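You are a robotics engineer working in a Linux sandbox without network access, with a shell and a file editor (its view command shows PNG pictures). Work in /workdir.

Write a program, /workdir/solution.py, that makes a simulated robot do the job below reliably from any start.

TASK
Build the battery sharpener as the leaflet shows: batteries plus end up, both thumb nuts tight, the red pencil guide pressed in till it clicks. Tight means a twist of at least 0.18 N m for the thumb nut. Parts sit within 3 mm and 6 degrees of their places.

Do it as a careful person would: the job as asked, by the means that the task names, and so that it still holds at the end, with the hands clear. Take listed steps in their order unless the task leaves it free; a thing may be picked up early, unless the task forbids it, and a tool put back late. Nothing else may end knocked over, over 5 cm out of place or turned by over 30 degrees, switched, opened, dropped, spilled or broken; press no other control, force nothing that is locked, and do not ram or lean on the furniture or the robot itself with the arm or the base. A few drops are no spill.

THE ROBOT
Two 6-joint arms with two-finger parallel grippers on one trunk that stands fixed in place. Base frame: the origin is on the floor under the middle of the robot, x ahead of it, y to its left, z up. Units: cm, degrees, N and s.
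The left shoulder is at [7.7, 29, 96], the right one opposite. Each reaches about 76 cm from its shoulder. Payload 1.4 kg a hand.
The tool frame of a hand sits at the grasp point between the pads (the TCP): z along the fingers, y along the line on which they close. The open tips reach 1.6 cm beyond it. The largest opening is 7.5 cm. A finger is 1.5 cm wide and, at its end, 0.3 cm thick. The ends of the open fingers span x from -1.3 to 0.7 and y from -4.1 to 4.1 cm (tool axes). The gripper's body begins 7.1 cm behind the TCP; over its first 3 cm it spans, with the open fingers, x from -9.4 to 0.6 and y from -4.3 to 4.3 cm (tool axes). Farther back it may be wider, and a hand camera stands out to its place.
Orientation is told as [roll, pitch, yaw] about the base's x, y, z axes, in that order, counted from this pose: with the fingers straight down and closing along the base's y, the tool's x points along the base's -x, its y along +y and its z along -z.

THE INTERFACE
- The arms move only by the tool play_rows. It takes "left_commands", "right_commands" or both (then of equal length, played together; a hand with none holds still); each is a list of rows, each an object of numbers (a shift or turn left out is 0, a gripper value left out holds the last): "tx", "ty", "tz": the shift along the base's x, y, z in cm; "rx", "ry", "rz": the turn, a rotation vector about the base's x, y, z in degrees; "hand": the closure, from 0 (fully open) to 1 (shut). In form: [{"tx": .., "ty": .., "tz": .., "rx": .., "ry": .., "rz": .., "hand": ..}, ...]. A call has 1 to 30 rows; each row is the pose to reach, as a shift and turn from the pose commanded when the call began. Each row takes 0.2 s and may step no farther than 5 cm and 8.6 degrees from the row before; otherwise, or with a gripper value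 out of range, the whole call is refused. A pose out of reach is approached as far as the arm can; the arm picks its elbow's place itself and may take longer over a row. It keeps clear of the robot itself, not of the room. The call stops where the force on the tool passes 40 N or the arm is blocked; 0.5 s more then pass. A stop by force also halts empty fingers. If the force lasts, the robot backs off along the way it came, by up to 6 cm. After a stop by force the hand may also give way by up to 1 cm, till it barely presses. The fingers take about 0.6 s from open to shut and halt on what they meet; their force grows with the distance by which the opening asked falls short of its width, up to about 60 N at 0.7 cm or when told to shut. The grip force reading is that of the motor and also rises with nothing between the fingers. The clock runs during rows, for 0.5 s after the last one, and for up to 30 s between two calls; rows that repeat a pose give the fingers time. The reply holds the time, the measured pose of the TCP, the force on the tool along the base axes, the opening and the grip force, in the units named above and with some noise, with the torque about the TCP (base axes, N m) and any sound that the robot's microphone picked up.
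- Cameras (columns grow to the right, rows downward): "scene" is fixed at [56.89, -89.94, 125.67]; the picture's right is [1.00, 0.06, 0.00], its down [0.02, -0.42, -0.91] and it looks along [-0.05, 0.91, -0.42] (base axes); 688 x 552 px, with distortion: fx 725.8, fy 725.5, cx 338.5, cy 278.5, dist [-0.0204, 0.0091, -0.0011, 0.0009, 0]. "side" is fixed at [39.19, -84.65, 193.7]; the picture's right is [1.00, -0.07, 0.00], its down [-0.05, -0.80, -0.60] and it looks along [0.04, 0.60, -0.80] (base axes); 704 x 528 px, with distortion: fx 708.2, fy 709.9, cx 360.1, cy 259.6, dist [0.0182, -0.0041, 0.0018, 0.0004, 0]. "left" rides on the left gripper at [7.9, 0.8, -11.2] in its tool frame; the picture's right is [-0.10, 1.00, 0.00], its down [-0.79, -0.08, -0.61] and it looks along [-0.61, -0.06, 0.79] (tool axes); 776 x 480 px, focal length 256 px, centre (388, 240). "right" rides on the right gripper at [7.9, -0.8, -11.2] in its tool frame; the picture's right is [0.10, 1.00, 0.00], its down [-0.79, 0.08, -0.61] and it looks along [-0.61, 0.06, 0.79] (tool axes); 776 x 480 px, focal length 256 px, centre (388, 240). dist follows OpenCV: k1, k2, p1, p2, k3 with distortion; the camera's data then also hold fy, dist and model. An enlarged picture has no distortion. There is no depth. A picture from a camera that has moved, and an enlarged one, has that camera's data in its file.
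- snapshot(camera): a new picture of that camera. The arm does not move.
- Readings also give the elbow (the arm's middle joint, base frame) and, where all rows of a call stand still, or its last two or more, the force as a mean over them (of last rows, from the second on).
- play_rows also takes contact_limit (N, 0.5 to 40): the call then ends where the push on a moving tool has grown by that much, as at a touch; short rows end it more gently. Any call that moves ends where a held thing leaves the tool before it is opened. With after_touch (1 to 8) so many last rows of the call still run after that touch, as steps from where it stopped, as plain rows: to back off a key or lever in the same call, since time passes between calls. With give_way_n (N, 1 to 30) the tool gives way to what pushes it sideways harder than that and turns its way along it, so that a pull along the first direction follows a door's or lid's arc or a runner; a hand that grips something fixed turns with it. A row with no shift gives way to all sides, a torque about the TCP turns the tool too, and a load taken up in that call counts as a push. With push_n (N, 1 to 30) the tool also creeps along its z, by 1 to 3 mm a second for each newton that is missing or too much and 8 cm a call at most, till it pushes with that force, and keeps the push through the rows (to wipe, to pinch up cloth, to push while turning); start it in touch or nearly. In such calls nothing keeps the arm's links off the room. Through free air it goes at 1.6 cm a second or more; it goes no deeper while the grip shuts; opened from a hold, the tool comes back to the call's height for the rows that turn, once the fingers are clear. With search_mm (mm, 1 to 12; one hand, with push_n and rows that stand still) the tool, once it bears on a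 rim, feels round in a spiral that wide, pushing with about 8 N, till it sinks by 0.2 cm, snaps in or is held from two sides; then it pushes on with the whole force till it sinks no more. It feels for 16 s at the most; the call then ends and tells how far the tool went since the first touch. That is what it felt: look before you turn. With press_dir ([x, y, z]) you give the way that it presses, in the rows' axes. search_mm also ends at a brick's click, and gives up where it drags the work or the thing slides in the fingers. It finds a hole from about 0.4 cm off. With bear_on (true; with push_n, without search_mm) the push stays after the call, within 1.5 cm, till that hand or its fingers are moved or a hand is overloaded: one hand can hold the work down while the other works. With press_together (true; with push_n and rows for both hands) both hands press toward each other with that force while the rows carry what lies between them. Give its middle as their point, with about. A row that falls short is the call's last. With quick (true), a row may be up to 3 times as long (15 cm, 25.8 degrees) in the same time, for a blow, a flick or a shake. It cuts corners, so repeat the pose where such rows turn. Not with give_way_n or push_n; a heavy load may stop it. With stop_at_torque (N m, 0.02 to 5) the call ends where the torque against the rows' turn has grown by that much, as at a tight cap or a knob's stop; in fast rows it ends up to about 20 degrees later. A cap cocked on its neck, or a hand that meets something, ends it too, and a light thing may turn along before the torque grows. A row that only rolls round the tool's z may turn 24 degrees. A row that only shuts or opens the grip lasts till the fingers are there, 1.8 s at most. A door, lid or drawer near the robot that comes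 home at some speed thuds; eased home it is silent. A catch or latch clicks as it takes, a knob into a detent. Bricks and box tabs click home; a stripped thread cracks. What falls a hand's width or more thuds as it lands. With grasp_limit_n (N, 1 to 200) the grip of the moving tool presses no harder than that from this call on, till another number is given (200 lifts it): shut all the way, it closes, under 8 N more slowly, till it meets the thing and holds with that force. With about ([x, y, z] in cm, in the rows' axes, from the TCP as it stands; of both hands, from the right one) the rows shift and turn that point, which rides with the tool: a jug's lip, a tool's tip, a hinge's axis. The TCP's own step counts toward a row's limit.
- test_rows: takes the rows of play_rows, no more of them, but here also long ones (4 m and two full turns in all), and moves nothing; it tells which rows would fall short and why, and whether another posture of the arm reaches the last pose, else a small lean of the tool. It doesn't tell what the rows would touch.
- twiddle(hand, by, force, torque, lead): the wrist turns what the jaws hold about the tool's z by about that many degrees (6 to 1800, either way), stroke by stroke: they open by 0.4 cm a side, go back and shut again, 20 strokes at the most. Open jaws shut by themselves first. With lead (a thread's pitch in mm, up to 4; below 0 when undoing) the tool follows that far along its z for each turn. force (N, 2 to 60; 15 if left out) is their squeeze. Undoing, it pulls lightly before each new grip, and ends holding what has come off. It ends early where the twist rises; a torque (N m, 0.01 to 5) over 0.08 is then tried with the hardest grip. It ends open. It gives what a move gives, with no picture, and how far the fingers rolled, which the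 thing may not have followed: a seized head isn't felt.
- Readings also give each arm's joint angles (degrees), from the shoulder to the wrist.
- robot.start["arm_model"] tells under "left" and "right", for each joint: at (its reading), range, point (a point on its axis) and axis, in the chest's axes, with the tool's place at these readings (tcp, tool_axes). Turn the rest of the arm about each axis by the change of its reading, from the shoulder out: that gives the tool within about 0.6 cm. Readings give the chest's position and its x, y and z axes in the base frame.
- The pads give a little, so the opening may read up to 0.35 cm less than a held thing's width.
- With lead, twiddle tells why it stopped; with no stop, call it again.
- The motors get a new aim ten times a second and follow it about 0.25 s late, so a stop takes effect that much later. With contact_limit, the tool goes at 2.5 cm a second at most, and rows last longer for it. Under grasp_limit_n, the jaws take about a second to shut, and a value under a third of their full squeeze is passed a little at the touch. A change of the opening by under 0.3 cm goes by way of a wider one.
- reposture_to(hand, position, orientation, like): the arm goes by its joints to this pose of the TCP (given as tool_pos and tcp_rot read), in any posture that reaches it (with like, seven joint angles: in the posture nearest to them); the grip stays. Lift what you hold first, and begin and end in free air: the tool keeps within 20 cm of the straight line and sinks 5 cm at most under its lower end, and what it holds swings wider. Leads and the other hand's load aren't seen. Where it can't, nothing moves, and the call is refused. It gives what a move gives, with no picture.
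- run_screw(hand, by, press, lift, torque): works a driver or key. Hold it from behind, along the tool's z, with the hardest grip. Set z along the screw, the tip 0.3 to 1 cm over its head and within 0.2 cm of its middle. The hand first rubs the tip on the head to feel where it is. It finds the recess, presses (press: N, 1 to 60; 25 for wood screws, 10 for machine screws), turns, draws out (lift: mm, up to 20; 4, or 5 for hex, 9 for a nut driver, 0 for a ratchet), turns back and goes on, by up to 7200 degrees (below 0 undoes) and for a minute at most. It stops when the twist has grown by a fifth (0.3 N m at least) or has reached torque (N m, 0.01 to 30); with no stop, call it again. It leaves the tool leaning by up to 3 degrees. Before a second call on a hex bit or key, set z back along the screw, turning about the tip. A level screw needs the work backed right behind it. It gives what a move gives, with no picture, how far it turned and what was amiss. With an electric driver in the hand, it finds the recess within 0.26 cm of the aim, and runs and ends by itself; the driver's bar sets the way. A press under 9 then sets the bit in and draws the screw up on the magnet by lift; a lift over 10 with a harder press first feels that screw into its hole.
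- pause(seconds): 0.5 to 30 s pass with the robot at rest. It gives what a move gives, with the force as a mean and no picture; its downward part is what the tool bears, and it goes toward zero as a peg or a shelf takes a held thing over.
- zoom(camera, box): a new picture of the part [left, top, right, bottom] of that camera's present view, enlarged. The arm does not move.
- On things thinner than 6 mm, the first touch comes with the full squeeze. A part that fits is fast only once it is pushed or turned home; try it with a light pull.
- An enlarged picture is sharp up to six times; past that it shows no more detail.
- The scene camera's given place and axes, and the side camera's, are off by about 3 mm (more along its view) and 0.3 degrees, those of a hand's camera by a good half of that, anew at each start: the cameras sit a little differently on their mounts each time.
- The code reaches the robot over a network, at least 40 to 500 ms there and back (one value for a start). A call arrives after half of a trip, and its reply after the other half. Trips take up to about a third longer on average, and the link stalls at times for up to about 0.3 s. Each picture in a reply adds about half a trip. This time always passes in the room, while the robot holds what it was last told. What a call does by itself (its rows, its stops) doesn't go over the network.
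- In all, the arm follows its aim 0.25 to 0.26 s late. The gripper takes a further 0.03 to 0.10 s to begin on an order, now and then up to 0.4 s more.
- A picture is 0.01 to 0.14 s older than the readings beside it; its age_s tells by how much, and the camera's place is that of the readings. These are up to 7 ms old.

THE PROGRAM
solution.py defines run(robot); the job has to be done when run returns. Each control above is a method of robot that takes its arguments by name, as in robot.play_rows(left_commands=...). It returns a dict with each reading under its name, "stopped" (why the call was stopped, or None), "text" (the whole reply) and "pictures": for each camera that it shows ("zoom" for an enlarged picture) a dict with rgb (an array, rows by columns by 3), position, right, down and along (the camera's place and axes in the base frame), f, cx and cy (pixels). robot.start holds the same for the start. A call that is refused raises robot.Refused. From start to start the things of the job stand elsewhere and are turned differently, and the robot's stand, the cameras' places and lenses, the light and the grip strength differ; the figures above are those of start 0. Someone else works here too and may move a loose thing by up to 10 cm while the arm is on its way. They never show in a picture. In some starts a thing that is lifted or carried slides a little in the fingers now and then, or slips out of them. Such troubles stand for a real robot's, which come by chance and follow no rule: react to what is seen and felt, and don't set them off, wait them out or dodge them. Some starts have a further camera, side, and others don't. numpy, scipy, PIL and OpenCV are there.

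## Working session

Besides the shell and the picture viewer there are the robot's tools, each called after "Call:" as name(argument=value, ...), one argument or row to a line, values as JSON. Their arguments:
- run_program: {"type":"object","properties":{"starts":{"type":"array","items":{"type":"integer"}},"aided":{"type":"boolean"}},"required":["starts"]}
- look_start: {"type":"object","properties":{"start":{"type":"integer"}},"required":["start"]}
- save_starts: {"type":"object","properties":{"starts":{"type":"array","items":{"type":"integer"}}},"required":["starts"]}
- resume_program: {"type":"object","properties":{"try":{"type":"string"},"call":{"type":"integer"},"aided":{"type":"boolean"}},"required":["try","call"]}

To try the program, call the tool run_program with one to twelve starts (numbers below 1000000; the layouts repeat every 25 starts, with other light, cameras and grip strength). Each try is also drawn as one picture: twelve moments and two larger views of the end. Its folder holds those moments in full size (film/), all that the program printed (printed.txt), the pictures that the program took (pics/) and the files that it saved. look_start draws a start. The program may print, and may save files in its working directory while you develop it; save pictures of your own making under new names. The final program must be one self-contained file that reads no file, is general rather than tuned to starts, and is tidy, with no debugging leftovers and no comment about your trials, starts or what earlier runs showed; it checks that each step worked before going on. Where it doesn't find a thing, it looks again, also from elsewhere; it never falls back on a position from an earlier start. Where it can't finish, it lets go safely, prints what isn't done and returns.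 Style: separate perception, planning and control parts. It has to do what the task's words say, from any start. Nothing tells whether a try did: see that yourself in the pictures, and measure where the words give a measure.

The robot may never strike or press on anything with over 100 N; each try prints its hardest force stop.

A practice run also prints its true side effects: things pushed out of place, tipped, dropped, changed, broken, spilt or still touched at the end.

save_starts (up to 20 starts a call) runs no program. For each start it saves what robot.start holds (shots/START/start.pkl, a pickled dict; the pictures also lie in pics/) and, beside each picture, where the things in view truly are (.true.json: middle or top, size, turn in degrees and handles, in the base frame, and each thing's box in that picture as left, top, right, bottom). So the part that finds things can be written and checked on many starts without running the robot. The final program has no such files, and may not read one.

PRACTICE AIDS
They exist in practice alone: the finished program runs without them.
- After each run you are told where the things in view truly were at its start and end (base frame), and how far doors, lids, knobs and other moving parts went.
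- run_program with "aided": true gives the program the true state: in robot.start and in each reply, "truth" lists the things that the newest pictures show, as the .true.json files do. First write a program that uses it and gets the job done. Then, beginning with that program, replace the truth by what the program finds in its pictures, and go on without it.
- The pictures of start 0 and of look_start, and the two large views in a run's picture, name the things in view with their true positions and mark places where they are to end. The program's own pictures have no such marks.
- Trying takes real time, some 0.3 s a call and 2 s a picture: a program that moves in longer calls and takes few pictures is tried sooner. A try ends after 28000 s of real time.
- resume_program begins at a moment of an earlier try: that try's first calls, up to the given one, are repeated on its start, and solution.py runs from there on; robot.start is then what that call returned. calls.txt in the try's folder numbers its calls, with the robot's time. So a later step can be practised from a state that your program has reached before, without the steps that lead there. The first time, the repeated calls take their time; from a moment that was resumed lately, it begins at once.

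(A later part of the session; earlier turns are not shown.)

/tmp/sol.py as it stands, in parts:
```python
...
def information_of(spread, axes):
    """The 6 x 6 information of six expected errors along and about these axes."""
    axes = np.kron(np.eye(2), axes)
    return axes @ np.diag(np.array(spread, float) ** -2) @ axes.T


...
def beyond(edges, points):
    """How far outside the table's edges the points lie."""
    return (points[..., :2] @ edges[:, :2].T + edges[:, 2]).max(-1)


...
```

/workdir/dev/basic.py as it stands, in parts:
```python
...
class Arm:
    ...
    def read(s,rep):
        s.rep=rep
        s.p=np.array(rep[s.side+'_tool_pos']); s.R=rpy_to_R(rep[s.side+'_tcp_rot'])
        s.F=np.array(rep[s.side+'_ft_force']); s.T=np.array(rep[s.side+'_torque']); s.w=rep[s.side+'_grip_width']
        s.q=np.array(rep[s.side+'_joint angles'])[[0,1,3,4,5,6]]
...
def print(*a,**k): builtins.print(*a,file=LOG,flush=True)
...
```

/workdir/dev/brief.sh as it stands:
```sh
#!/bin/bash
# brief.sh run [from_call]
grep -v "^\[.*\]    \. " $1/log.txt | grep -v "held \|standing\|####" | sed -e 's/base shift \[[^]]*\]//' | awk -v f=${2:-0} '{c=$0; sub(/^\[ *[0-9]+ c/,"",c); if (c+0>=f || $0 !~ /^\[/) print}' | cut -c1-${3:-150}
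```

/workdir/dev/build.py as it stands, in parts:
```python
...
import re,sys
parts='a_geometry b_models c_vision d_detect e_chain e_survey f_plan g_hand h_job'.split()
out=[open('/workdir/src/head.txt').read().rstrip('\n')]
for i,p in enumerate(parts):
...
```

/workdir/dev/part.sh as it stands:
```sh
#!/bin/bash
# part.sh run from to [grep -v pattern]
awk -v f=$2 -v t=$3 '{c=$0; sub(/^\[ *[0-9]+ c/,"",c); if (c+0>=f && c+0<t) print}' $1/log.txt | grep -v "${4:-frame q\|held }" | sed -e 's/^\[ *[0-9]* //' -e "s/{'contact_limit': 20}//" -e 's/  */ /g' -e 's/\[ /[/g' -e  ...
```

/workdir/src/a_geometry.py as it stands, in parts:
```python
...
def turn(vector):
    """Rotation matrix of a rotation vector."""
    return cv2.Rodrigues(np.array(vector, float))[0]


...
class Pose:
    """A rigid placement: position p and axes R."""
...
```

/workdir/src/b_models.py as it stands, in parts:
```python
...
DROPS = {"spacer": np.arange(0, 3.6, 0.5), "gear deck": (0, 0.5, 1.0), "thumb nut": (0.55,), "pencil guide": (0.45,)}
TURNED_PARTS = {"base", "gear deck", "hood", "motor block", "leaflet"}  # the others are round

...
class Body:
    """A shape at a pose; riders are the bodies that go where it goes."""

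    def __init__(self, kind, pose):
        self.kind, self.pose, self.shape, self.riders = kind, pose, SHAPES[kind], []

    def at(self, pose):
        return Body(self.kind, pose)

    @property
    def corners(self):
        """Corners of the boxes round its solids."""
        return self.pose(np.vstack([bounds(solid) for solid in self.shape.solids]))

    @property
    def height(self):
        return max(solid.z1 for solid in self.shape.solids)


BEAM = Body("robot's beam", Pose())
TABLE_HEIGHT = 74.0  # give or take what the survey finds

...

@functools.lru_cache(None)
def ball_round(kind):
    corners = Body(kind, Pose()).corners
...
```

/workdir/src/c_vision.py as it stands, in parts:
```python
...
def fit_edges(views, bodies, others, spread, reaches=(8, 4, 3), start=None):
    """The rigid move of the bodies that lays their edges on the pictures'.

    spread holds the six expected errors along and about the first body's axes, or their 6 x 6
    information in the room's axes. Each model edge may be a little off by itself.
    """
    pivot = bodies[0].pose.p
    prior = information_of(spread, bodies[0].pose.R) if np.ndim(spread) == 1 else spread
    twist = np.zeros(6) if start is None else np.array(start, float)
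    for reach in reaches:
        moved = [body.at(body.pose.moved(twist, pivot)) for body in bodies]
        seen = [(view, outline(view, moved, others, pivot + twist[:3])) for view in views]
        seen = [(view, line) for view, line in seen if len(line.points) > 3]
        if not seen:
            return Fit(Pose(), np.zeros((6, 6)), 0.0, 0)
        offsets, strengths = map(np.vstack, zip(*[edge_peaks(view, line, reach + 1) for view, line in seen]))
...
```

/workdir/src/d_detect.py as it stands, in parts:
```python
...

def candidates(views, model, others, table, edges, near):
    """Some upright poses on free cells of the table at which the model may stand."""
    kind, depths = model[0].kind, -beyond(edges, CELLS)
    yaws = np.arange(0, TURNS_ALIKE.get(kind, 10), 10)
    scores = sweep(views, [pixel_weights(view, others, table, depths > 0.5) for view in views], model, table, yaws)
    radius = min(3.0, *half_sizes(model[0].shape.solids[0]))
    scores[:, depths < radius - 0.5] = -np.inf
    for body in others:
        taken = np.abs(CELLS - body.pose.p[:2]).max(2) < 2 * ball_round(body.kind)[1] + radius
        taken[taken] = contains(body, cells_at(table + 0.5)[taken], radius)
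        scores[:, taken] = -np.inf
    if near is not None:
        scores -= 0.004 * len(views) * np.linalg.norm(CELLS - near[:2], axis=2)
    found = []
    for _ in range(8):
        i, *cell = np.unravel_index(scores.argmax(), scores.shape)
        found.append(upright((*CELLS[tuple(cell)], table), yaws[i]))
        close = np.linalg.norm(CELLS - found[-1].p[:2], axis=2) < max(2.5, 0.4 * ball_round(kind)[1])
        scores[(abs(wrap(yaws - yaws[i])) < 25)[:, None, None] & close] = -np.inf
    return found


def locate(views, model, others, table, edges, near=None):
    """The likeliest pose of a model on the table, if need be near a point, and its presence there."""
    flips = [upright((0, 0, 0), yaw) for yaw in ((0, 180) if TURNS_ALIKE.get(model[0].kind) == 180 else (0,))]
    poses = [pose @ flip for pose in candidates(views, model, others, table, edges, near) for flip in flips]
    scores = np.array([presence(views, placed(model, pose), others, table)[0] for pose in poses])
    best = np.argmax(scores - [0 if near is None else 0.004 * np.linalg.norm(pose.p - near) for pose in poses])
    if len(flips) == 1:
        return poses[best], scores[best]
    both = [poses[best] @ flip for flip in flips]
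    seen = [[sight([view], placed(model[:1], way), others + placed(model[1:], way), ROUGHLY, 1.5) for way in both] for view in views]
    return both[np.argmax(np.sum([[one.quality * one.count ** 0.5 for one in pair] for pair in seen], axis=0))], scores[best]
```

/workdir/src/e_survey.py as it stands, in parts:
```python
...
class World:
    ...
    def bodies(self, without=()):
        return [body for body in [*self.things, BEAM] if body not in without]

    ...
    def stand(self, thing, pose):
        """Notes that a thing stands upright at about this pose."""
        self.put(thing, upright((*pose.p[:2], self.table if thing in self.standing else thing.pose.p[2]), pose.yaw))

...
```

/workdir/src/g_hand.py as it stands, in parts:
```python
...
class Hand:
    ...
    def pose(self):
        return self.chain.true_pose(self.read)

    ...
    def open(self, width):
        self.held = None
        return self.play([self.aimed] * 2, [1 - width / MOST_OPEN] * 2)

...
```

View /workdir/runs/024_start0/film.png

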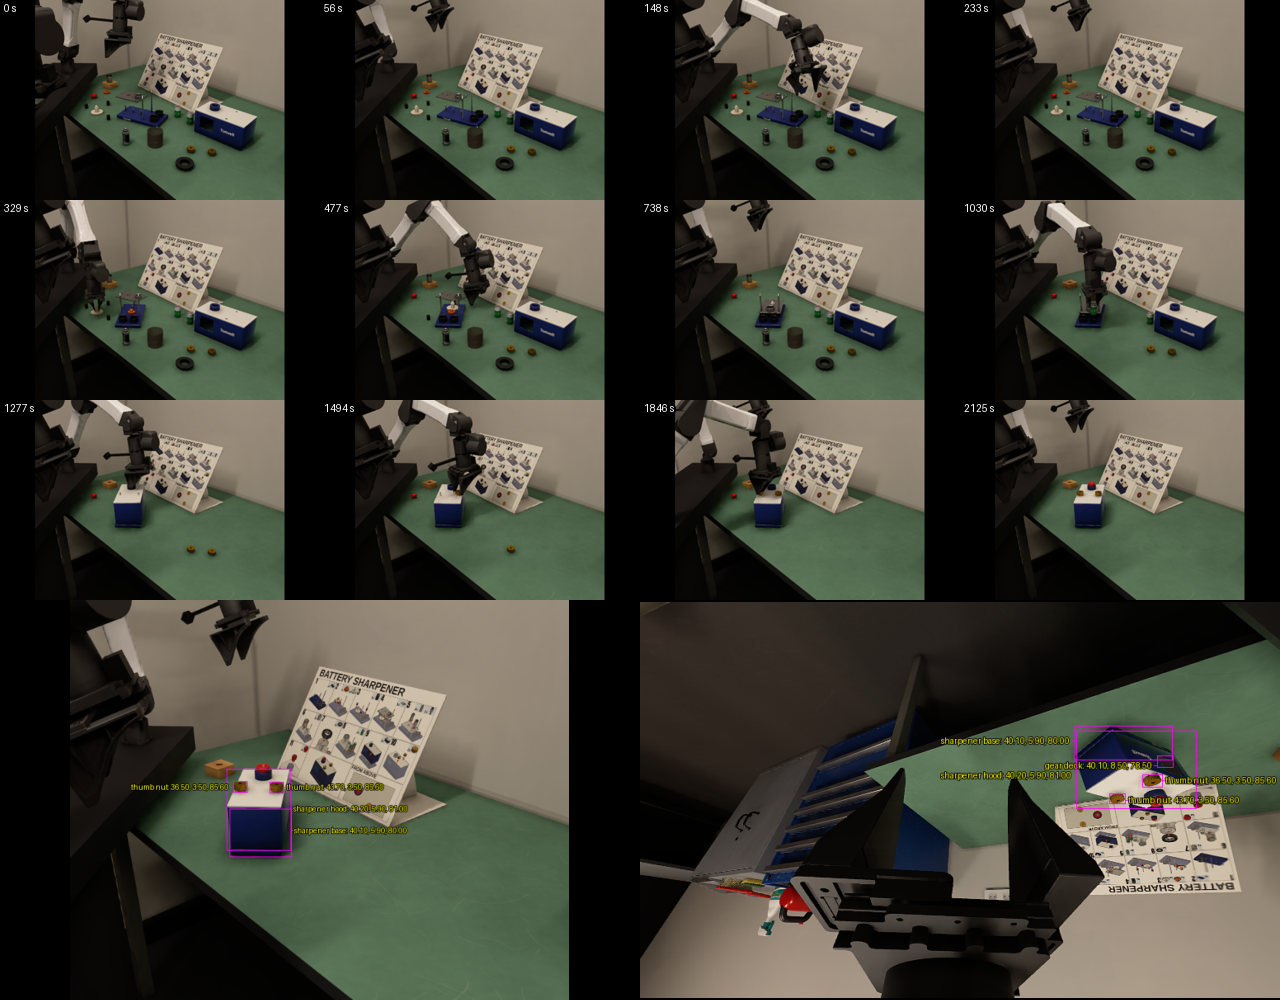

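```bash
cd /workdir; dev/part.sh runs/024_start10 226 240 xxx 200; echo ...; dev/part.sh runs/024_start10 478 492 xxx 200;  echo; echo START6; dev/part.sh runs/024_start6 318 337 xxx 200; grep -i "slip\|left the\|leaves" runs/024_start10/calls.txt | head -5
```

```text
c226] standing gear deck q 0.77 383 shift [-0.06 0.21 -0.1] lean 0.14 86
c227] . l 2 to [69.69 3.19 78.87] err [-0.12 0.05 -0.27] 0.5deg F [6. -4. -1.] T [0.02 -0.02 0.02] w 5.30 
c228] . l 7 to [69.69 3.19 76.14] err [-0.08 0.05 0.1] 0.3deg F [-7. 2. 1.] T [0. 0.01 0.03] w 5.30 
c229] . l 2 to [69.75 3.15 76.06] err [-0.03 0.04 0.13] 0.2deg F [-6. 2. 2.] T [0. -0.01 0.03] w 5.30 
c230] standing gear deck q 0.76 447 shift [-0.03 -0.07 -0.08] lean 0.16 87
c231] . l 2 to [69.75 3.1 76.07] err [0.02 -0.03 0.11] 0.3deg F [12. -6. -4.] T [0.07 0.07 0.03] w 5.30 
c232] . l 3 to [69.75 3.1 76.07] err [0.02 -0.04 0.12] 0.3deg F [3. -1. 0.] T [-0.01 0.01 -0.02] w 3.36 {'grasp_limit_n': 60} 
c233] . l 5 to [69.66 3.13 77.66] err [-0.29 0.15 -0.57] 1.0deg F [-8. 3. -1.] T [0. -0.11 -0.01] w 3.36 
c234] held gear deck q 0.71 433 change [-0.04 -0.07 0.01 0.24 -0.75 -0.07] pinch [0.24 -0.04 1.01] 88
c235] . l 21 to [44.07 0.95 77.71] err [20.3 0.78 3.07] 27.6deg F [-8. 4. 2.] T [-0.04 -0.02 -0.03] w 0.01 stopped in row 8 (left hand): the held thing left the tool; the commanded pose is now the mea
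c235] SETBACK the gear deck slipped out of the hand
c236] . l 2 to [64.37 1.73 80.78] err [0. -0.04 0.09] 0.1deg F [2. -1. -0.] T [0. -0.03 0.] w 4.42 
c237] . l 3 to [64.37 1.73 82.78] err [-0.06 0.03 -0.35] 0.4deg F [0. -1. -3.] T [-0.02 -0.05 0.02] w 4.42 
c237] SETBACK! the gear deck slipped out of the hand
c238] . l 2 to [64.31 1.77 84.93] err [-0.03 0.04 -0.32] 0.0deg F [-0. 0. -1.] T [-0.01 -0.07 0.04] w 4.42 
c239] . l 30 to [31.81 38.58 103.69] err [0.07 -0.07 -0.17] 0.3deg F [0. -2. -1.] T [-0.04 0.01 -0.01] w 4.42 
...
c478] . r 2 to [57.28 -25.07 82.07] err [-0.06 -0.04 0.11] 0.3deg F [0. 1. 1.] T [-0.01 0.04 -0.01] w 4.42 
c479] standing battery q 0.73 326 shift [-0.05 0.11 0.] lean 0.44 216
c480] . r 2 to [57.22 -24.92 82.07] err [-0.02 -0.04 0.01] 0.5deg F [-5. -1. 0.] T [0.03 0. 0.04] w 4.42 
c481] . r 9 to [57.22 -24.92 78.37] err [-0.05 -0.06 0.09] 0.2deg F [-4. -2. 1.] T [0.02 0.02 -0.02] w 4.42 
c482] . r 2 to [57.26 -24.88 78.29] err [-0.09 -0.06 0.01] 0.3deg F [-3. -1. 1.] T [0.01 0.03 0.01] w 4.42 
c483] standing battery q 0.65 330 shift [0.02 -0.02 -0.01] lean 0.54 217
c484] . r 2 to [57.32 -24.85 78.28] err [-0.16 -0.08 0.02] 0.3deg F [-4. -1. 0.] T [0.01 0.05 0.01] w 4.42 
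c485] . r 3 to [57.32 -24.85 78.28] err [-0.05 -0.04 0.03] 0.3deg F [1. 0. 0.] T [0.05 0.03 0.02] w 2.50 {'grasp_limit_n': 30} 
c486] . r 5 to [57.24 -24.94 79.85] err [-0.19 -0.05 -0.24] 0.3deg F [1. 1. -2.] T [-0.02 0. 0.] w 2.50 
c487] held battery q 0.76 253 change [0.01 0.05 0.01 0.01 -0.14 -0.02] pinch [1.49 -0.01 2.56] 218
c488] . r 25 to [46.9 -27. 79.85] err [10.3 1.99 11.84] 59.7deg F [-6. -2. -2.] T [0.03 -0.01 0.02] w 0.00 stopped in row 8 (right hand): the held thing left the tool; the commanded pose is now the me
c488] SETBACK the battery slipped out of the hand
c489] . r 2 to [57.2 -25. 91.69] err [-0.03 0.02 0.02] 0.5deg F [-6. -2. -1.] T [-0.01 0.02 0.03] w 3.59 
c490] . r 3 to [57.2 -25. 93.69] err [-0.08 0.08 0.04] 0.4deg F [-9. -4. -2.] T [0. -0.03 0.02] w 3.59 
c490] SETBACK! the battery slipped out of the hand
c491] . r 2 to [57.12 -24.93 96.23] err [-0.15 0.04 -0.11] 0.2deg F [-10. -4. -3.] T [0. -0.01 0.06] w 3.59 

START6
c318] . l 2 to [29. 38.98 104.81] err [0.24 0.04 -0.14] 0.5deg F [-1. -0. -1.] T [-0.02 -0.01 0.02] w 4.58 
c319] . l 17 to [53.33 36.24 84.03] err [0.25 -0.05 -0.22] 0.5deg F [-5. 0. 0.] T [-0.05 -0.06 -0.01] w 4.58 
c320] standing motor q 0.83 219 shift [-0.12 -0.05 -0.11] lean 0.78 131
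c321] . l 2 to [53.29 36.19 83.93] err [0.23 0.07 -0.19] 0.4deg F [-5. -0. -1.] T [-0.01 -0.08 -0.04] w 4.58 
c322] . l 9 to [53.29 36.19 80.33] err [0.17 0.02 -0.11] 0.2deg F [0. 0. 2.] T [-0.01 0.03 0.02] w 4.58 
c323] . l 2 to [53.15 36.18 80.41] err [0.13 0. -0.32] 0.3deg F [3. 2. -1.] T [0.02 0.04 -0.02] w 4.58 
c324] standing motor q 0.76 264 shift [0.03 0.03 -0.04] lean 0.25 132
c325] . l 2 to [53.16 36.22 80.66] err [0.15 0.09 -0.41] 0.2deg F [1. -0. -1.] T [0. 0.01 0.03] w 4.58 
c326] . l 3 to [53.16 36.22 80.66] err [0.2 0.13 -0.19] 0.3deg F [-1. -0. -1.] T [0. -0.04 -0.03] w 2.71 {'grasp_limit_n': 30} 
c327] . l 7 to [53.27 36.23 83.39] err [0.13 0. -0.48] 0.3deg F [0. 1. -2.] T [-0.01 -0.02 -0.03] w 2.66 
c328] held motor q 0.23 184 change [0.01 0.12 0.1 -0.05 1.35 0.04] pinch [0.79 -0.02 4.66] 133
c328] SETBACK the motor isn't in the hand
c329] . l 2 to [53.33 36.34 83.52] err [0.19 0.01 -0.24] 0.2deg F [-3. -1. -1.] T [-0.03 -0.04 -0.02] w 2.66 
c330] held motor q 0.32 197 change [0.2 0.12 0.75 -0.13 2.51 0.11] pinch [0.96 -0.02 5.31] 134
c331] . l 1 to [52.92 36.22 83.66] err [-0.01 0.03 -0.38] 0.4deg F [9. 2. -1.] T [-0.03 0.05 0.] w 2.66 
c332] . l 13 to [52.92 36.22 80.88] err [0.22 0.05 0.49] 0.1deg F [2. 1. 12.] T [-0.07 0.18 -0.04] w 2.66 
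c333] . l 2 to [52.92 36.22 80.88] err [0.11 0.12 0.04] 0.0deg F [-0. -0. 4.] T [-0.06 0.07 0.01] w 3.76 
c334] . l 5 to [52.92 36.22 84.48] err [0.04 0.07 -0.38] 0.1deg F [-5. 0. -2.] T [0. -0.06 0.02] w 3.76 
c335] standing motor q 0.79 261 shift [-0.09 0.01 -0.05] lean 0.29 135
c335] SETBACK! the motor isn't in the hand
c336] . l 2 to [52.96 36.27 86.65] err [0.16 0.05 -0.29] 0.2deg F [9. 1. -0.] T [0.02 0.03 0.] w 3.76 
```

```bash
cd /workdir; python3 - <<'EOF'
import re,glob
import numpy as np
for f in sorted(glob.glob('runs/02[2-4]_start*/log.txt')):
    out=[]
    for l in open(f):
        m=re.search(r'c(\d+)\] held (.*?) q (\S+) (\d+) change \[(.*?)\]',l)
        if m:
            c=np.array(m[5].split(),float)
            if np.linalg.norm(c[:3])>0.42 or np.linalg.norm(c[3:])>4: out.append('c%s %s q%s %s'%(m[1],m[2],m[3],np.round(c,1).tolist()))
        if 'slipped' in l and '!' in l: out.append('SLIP '+l.split('SETBACK!')[1][5:16])
    print(f[5:-8],*out,sep=' | ')
EOF
```

```text
022_start3
022_start5 | c558 hood q0.82 [0.8, 0.0, -0.4, -0.7, 5.4, -1.2]
023_start0 | c275 gear deck q0.79 [-0.2, 0.0, 0.2, 0.8, -5.5, 1.7] | c293 gear deck q0.80 [0.1, -0.0, -0.1, -0.0, 4.7, -0.2]
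023_start10
023_start2
023_start4 | c260 gear deck q0.78 [0.3, -0.0, -0.1, 0.6, 6.0, -1.9]
023_start6 | c314 gear deck q0.84 [0.3, 0.1, 0.5, -0.2, 0.8, -0.8] | SLIP hood slippe
023_start7 | c84 idler gear q0.70 [-0.2, 0.0, 0.2, -4.3, -0.1, -3.5] | c289 gear deck q0.82 [0.3, -0.1, -0.2, -0.1, 4.7, -2.6]
023_start8 | c66 base q0.82 [-0.4, 0.0, 0.3, 0.1, -2.0, 0.2]
023_start9
024_start0
024_start1
024_start10 | SLIP gear deck s | c391 shavings cup q0.48 [0.3, -0.0, 0.6, 0.2, 1.0, -0.2] | SLIP battery sli
024_start11
024_start12 | c65 base q0.82 [-0.4, 0.1, 0.4, 1.0, -1.6, 1.0]
024_start2
024_start6 | c330 motor q0.32 [0.2, 0.1, 0.8, -0.1, 2.5, 0.1]
024_start9 | c325 gear deck q0.76 [-0.1, -0.0, 0.0, 0.8, -3.9, 1.0]
```

```bash
cd /workdir; cat dev/util.py dev/mont.py; dev/brief.sh runs/024_start10 488 200 | head -22; ls runs/024_start10/ov | sed -n 218,232p
```

```text
import json,numpy as np,glob,os
from PIL import Image
def load(path):
    d=json.load(open(path[:-4]+'.json'))
    p={k:(np.array(v) if isinstance(v,list) else v) for k,v in d.items()}
    p['rgb']=np.array(Image.open(path).convert('RGB'));return p
def ray(p,u,v):
    return p['along']+p['right']*(u-p['cx'])/p['f']+p['down']*(v-p['cy'])/p['f']
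def onz(p,u,v,z):
    d=ray(p,u,v);return p['position']+d*(z-p['position'][2])/d[2]
def height(p,u,v,xy):
    d=ray(p,u,v);t=((xy[:2]-p['position'][:2])@d[:2])/(d[:2]@d[:2]);return (p['position']+t*d)[2]

def pic_map(run):
    """call number -> picture file"""
    import glob,os
    calls=[l.split() for l in open(run+'/calls.txt')]
    calls=[int(c[0]) for c in calls if c[-1] in ('zoom','snapshot')]
    fs=sorted([f for f in glob.glob(run+'/pics/*.png') if not os.path.basename(f).startswith('000')],key=lambda f:int(os.path.basename(f).split('_')[0]))
    assert len(fs)==len(calls),(len(fs),len(calls))
    return dict(zip(calls,fs))
def load_pic(f):
    import json,numpy as np
    from PIL import Image
    d=json.load(open(f[:-4]+'.json'));d['rgb']=np.array(Image.open(f).convert('RGB'));return d
#!/usr/bin/env python3
import sys,glob
from PIL import Image,ImageDraw
# usage: mont.py out cols scale files...
out,cols,sc=sys.argv[1],int(sys.argv[2]),float(sys.argv[3])
fs=sys.argv[4:]
ims=[Image.open(f).convert('RGB') for f in fs]
ims=[im.resize((int(im.width*sc),int(im.height*sc)),Image.LANCZOS) for im in ims]
w=max(i.width for i in ims);h=max(i.height for i in ims)
W=Image.new('RGB',(w*cols,h*((len(ims)+cols-1)//cols)))
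for i,im in enumerate(ims):
    ImageDraw.Draw(im).text((3,3),fs[i].split('/')[-1][:-4],fill=(255,255,0))
    W.paste(im,((i%cols)*w,(i//cols)*h))
W.save(out)
[1930 c488] SETBACK the battery slipped out of the hand
[1932 c490] SETBACK! the battery slipped out of the hand
[1964 c505] seek battery 0.42 3.08 -> 0.43 [ 57.5  -25.58  73.94] [ 54.   -27.5   73.94] 0.00
[2006 c519] seek battery 0.41 5.35 -> 0.49 [ 57.5  -25.58  73.94] [ 63.5  -33.5   73.94] 0.00
[2049 c533] seek battery 0.41 7.02 -> 0.51 [ 57.5  -25.58  73.94] [ 63.5  -33.5   73.94] 0.00
[2070 c533] AGAIN ['battery'] [] [219, 220, 221, 222, 223, 224, 225, 226, 227, 228, 229, 230, 231, 232]
[2074 c533] == battery [ 47.5  -27.    73.94] right 1.41 [-20.  35.] [ 0. 35.] 0
[2100 c536] SETBACK the battery isn't where it was
[2100 c536] SETBACK! the battery isn't where it was
[2132 c551] seek battery 0.42 3.10 -> 0.43 [ 57.5  -25.58  73.94] [ 54.   -27.5   73.94] 0.00
[2173 c565] seek battery 0.41 5.38 -> 0.50 [ 57.5  -25.58  73.94] [ 63.5  -33.5   73.94] 0.00
[2214 c579] seek battery 0.41 7.04 -> 0.52 [ 57.5  -25.58  73.94] [ 63.5  -33.5   73.94] 0.00
[2232 c579] AGAIN ['battery'] [] [234, 235, 236, 237, 238, 239, 240, 241, 242, 243, 244, 245, 246, 247]
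[2240 c579] == battery [ 47.5  -27.    73.94] right 2.62 [-70.  35.] [ 0. 35.] 0
[2265 c583] SETBACK the battery isn't where it was
[2265 c583] SETBACK! the battery isn't where it was
[2302 c599] seek battery 0.42 3.09 -> 0.43 [ 57.5  -25.58  73.94] [ 54.   -27.5   73.94] 0.00
[2343 c613] seek battery 0.41 5.38 -> 0.43 [ 57.5  -25.58  73.94] [ 54.   -27.    73.94] 0.00
[2390 c628] seek battery 0.41 7.10 -> 0.49 [ 57.5  -25.58  73.94] [ 63.5  -34.    73.94] 0.00
[2406 c628] AGAIN ['battery'] [] [249, 250, 251, 252, 253, 254, 255, 256, 257, 258, 259, 260, 261, 262]
[2411 c628] == battery [ 47.5  -27.    73.94] right 3.64 [100.  -8.] [50. -8.] 0
[2437 c632] SETBACK the battery isn't where it was
218_held_battery.jpg
219_again.jpg
220_again.jpg
221_again.jpg
222_again.jpg
223_again.jpg
224_again.jpg
225_again.jpg
226_again.jpg
227_again.jpg
228_again.jpg
229_again.jpg
230_again.jpg
231_again.jpg
232_again.jpg
```

```bash
cd /workdir; o=runs/024_start10/ov; python3 dev/mont.py /tmp/v.png 2 0.85 $o/219_again.jpg $o/223_again.jpg $o/224_again.jpg $o/233*
```

```text
(no output)
```

View /tmp/v.png

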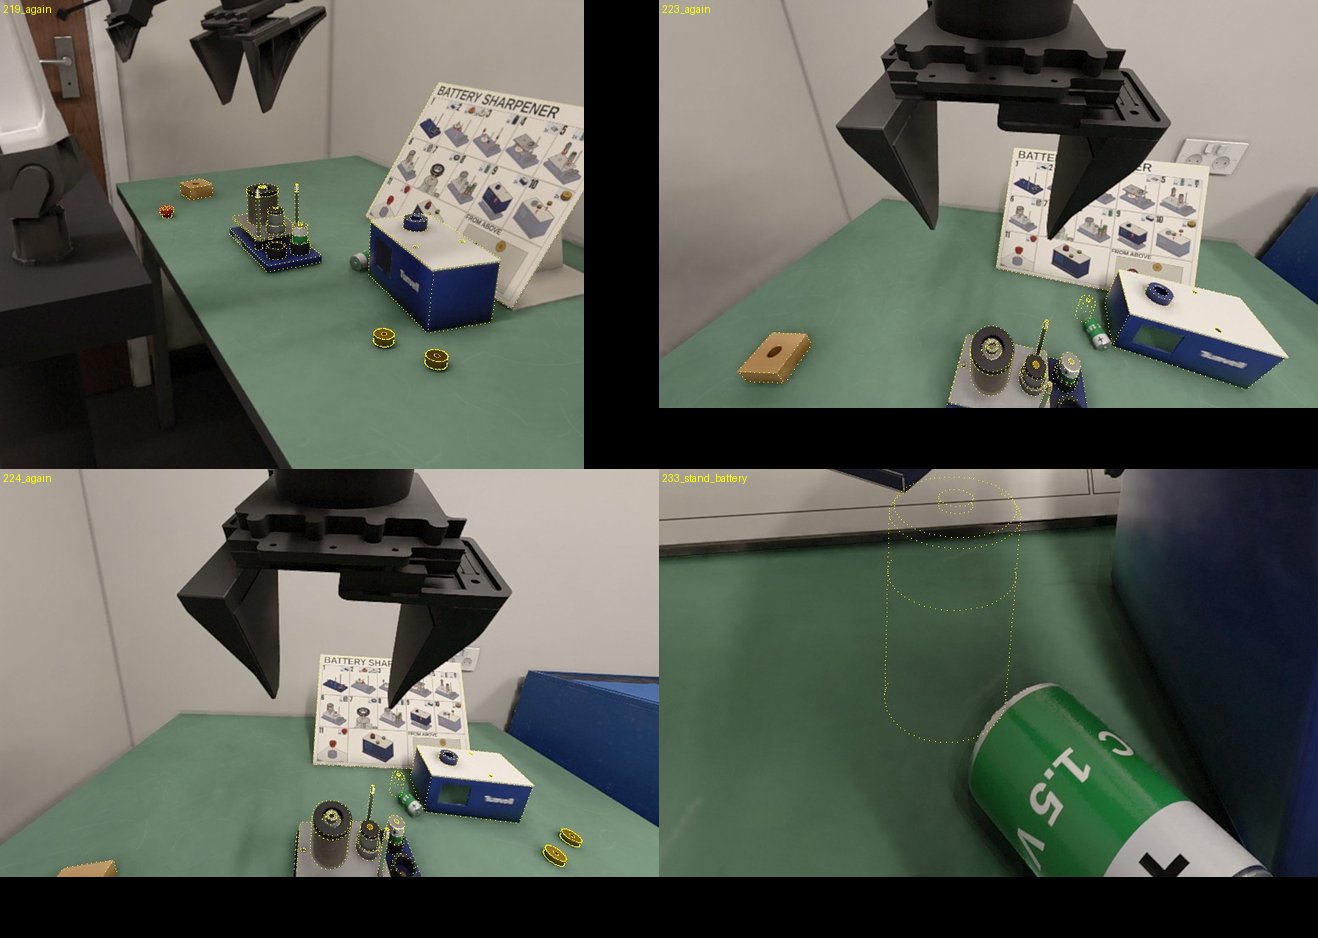

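```bash
cd /workdir; cp -r src /tmp/src_before_fallen; cat > /tmp/ed.py <<'EOF'
def sub(f,a,b,n=1):
    f='/workdir/src/'+f+'.py';s=open(f).read();assert s.count(a)==n,(f,a,s.count(a));open(f,'w').write(s.replace(a,b))
EOF
cp /tmp/ed.py dev/ed.py; cd dev; python3 - <<'EOF'
from ed import sub
sub('b_models','''TURNED_PARTS = {"base",''','''# The leans at which a part may rest once it has fallen over, and the lean from which it rocks back upright when let go.
FALLEN = {"spacer": (90,), "cutter head": (90,), "motor": (90,), "battery": (90,), "shavings cup": (90, 180),
          "thumb nut": (90, 180), "pencil guide": (64, 90, 180)}
ROCKS_BACK = {"spacer": 20, "cutter head": 12, "motor": 0, "battery": 14, "shavings cup": 20, "thumb nut": 20, "pencil guide": 16}
TURNED_PARTS = {"base",''')
sub('b_models','''@functools.lru_cache(None)
def ball_round(kind):''','''def on_spot(kind, axes):
    """A round part's pose with these axes, relative to the spot of the table under its middle."""
    solids, (sine, cosine) = SHAPES[kind].solids, (np.hypot(*axes[:2, 2]), axes[2, 2])
    lowest = min(z * cosine - solid.radius * sine for solid in solids for z in (solid.z0, solid.z1))
    return Pose(np.r_[-axes[:2, 2] * Body(kind, Pose()).height / 2, -lowest], axes)


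def rests_of(kind):
    """The poses in which a part may rest on a spot, upright first; one that has fallen points along the spot's x."""
    return [Pose(), *(on_spot(kind, turn([0, np.radians(lean), 0])) for lean in FALLEN.get(kind, ()))]


@functools.lru_cache(None)
def ball_round(kind):''')
sub('b_models','''    @property
    def height(self):
        return max(solid.z1 for solid in self.shape.solids)
''','''    @property
    def height(self):
        return max(solid.z1 for solid in self.shape.solids)

    @property
    def middle(self):
        return self.pose(UP * self.height / 2)

    @property
    def fallen(self):
        return self.kind in FALLEN and self.pose.lean > 40
''')
sub('c_vision','''    spread holds the six expected errors along and about the first body's axes, or their 6 x 6
    information in the room's axes. Each model edge may be a little off by itself.
''','''    spread holds the six expected errors along and about the room's axes, or their 6 x 6
    information. Each model edge may be a little off by itself.
''')
sub('c_vision','information_of(spread, bodies[0].pose.R) if','information_of(spread, np.eye(3)) if')
sub('d_detect','''def candidates(views, model, others, table, edges, near):
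    """Some upright poses on free cells of the table at which the model may stand."""
    kind, depths = model[0].kind, -beyond(edges, CELLS)
    yaws = np.arange(0, TURNS_ALIKE.get(kind, 10), 10)
''','''def turn_alike(body):
    return 180 if body.fallen and body.pose.lean < 170 else TURNS_ALIKE.get(body.kind, 10)


def candidates(views, model, others, table, edges, near):
    """Some upright poses on free cells of the table at which the model may stand."""
    kind, depths = model[0].kind, -beyond(edges, CELLS)
    yaws = np.arange(0, turn_alike(model[0]), 10)
''')
sub('d_detect','''((0, 180) if TURNS_ALIKE.get(model[0].kind) == 180 else (0,))]''','''((0, 180) if turn_alike(model[0]) == 180 else (0,))]''')
sub('d_detect','''    if len(flips) == 1:
        return poses[best], scores[best]''','''    if len(flips) == 1 or model[0].fallen:
        return poses[best], scores[best]''')
EOF
grep -n "leaflet" /workdir/src/*.py | cut -c1-150
```

```text
/workdir/src/b_models.py:97:    "leaflet": Shape(
/workdir/src/b_models.py:100:    "leaflet's foot": Shape([Box(21, 8, 0, 0.3, "white", 0, 8.5)], []),
/workdir/src/b_models.py:134:TURNED_PARTS = {"base", "gear deck", "hood", "motor block", "leaflet"}  # the others are round
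/workdir/src/b_models.py:136:# The leaflet's steps. A seat is the part's foot on the base; gates are the heights above it at
/workdir/src/d_detect.py:28:TURNS_ALIKE = {"base": 180, "hood": 180, "gear deck": 180, "motor block": 90, "leaflet": 360}
/workdir/src/e_survey.py:7:INVENTORY = ["hood", "base", "leaflet", "motor block", "battery", "battery", "pencil guide", "thumb nut", "thumb nut",
/workdir/src/e_survey.py:11:              "leaflet": [Body("leaflet", LEAFLET_SLANT), Body("leaflet's foot", Pose())]}
/workdir/src/f_plan.py:370:    big = [body for body in world.bodies() if body.kind in ("hood", "leaflet", BEAM.kind)]
/workdir/src/g_hand.py:285:        if {"base", "hood", "leaflet"} & set(world.missing):
```

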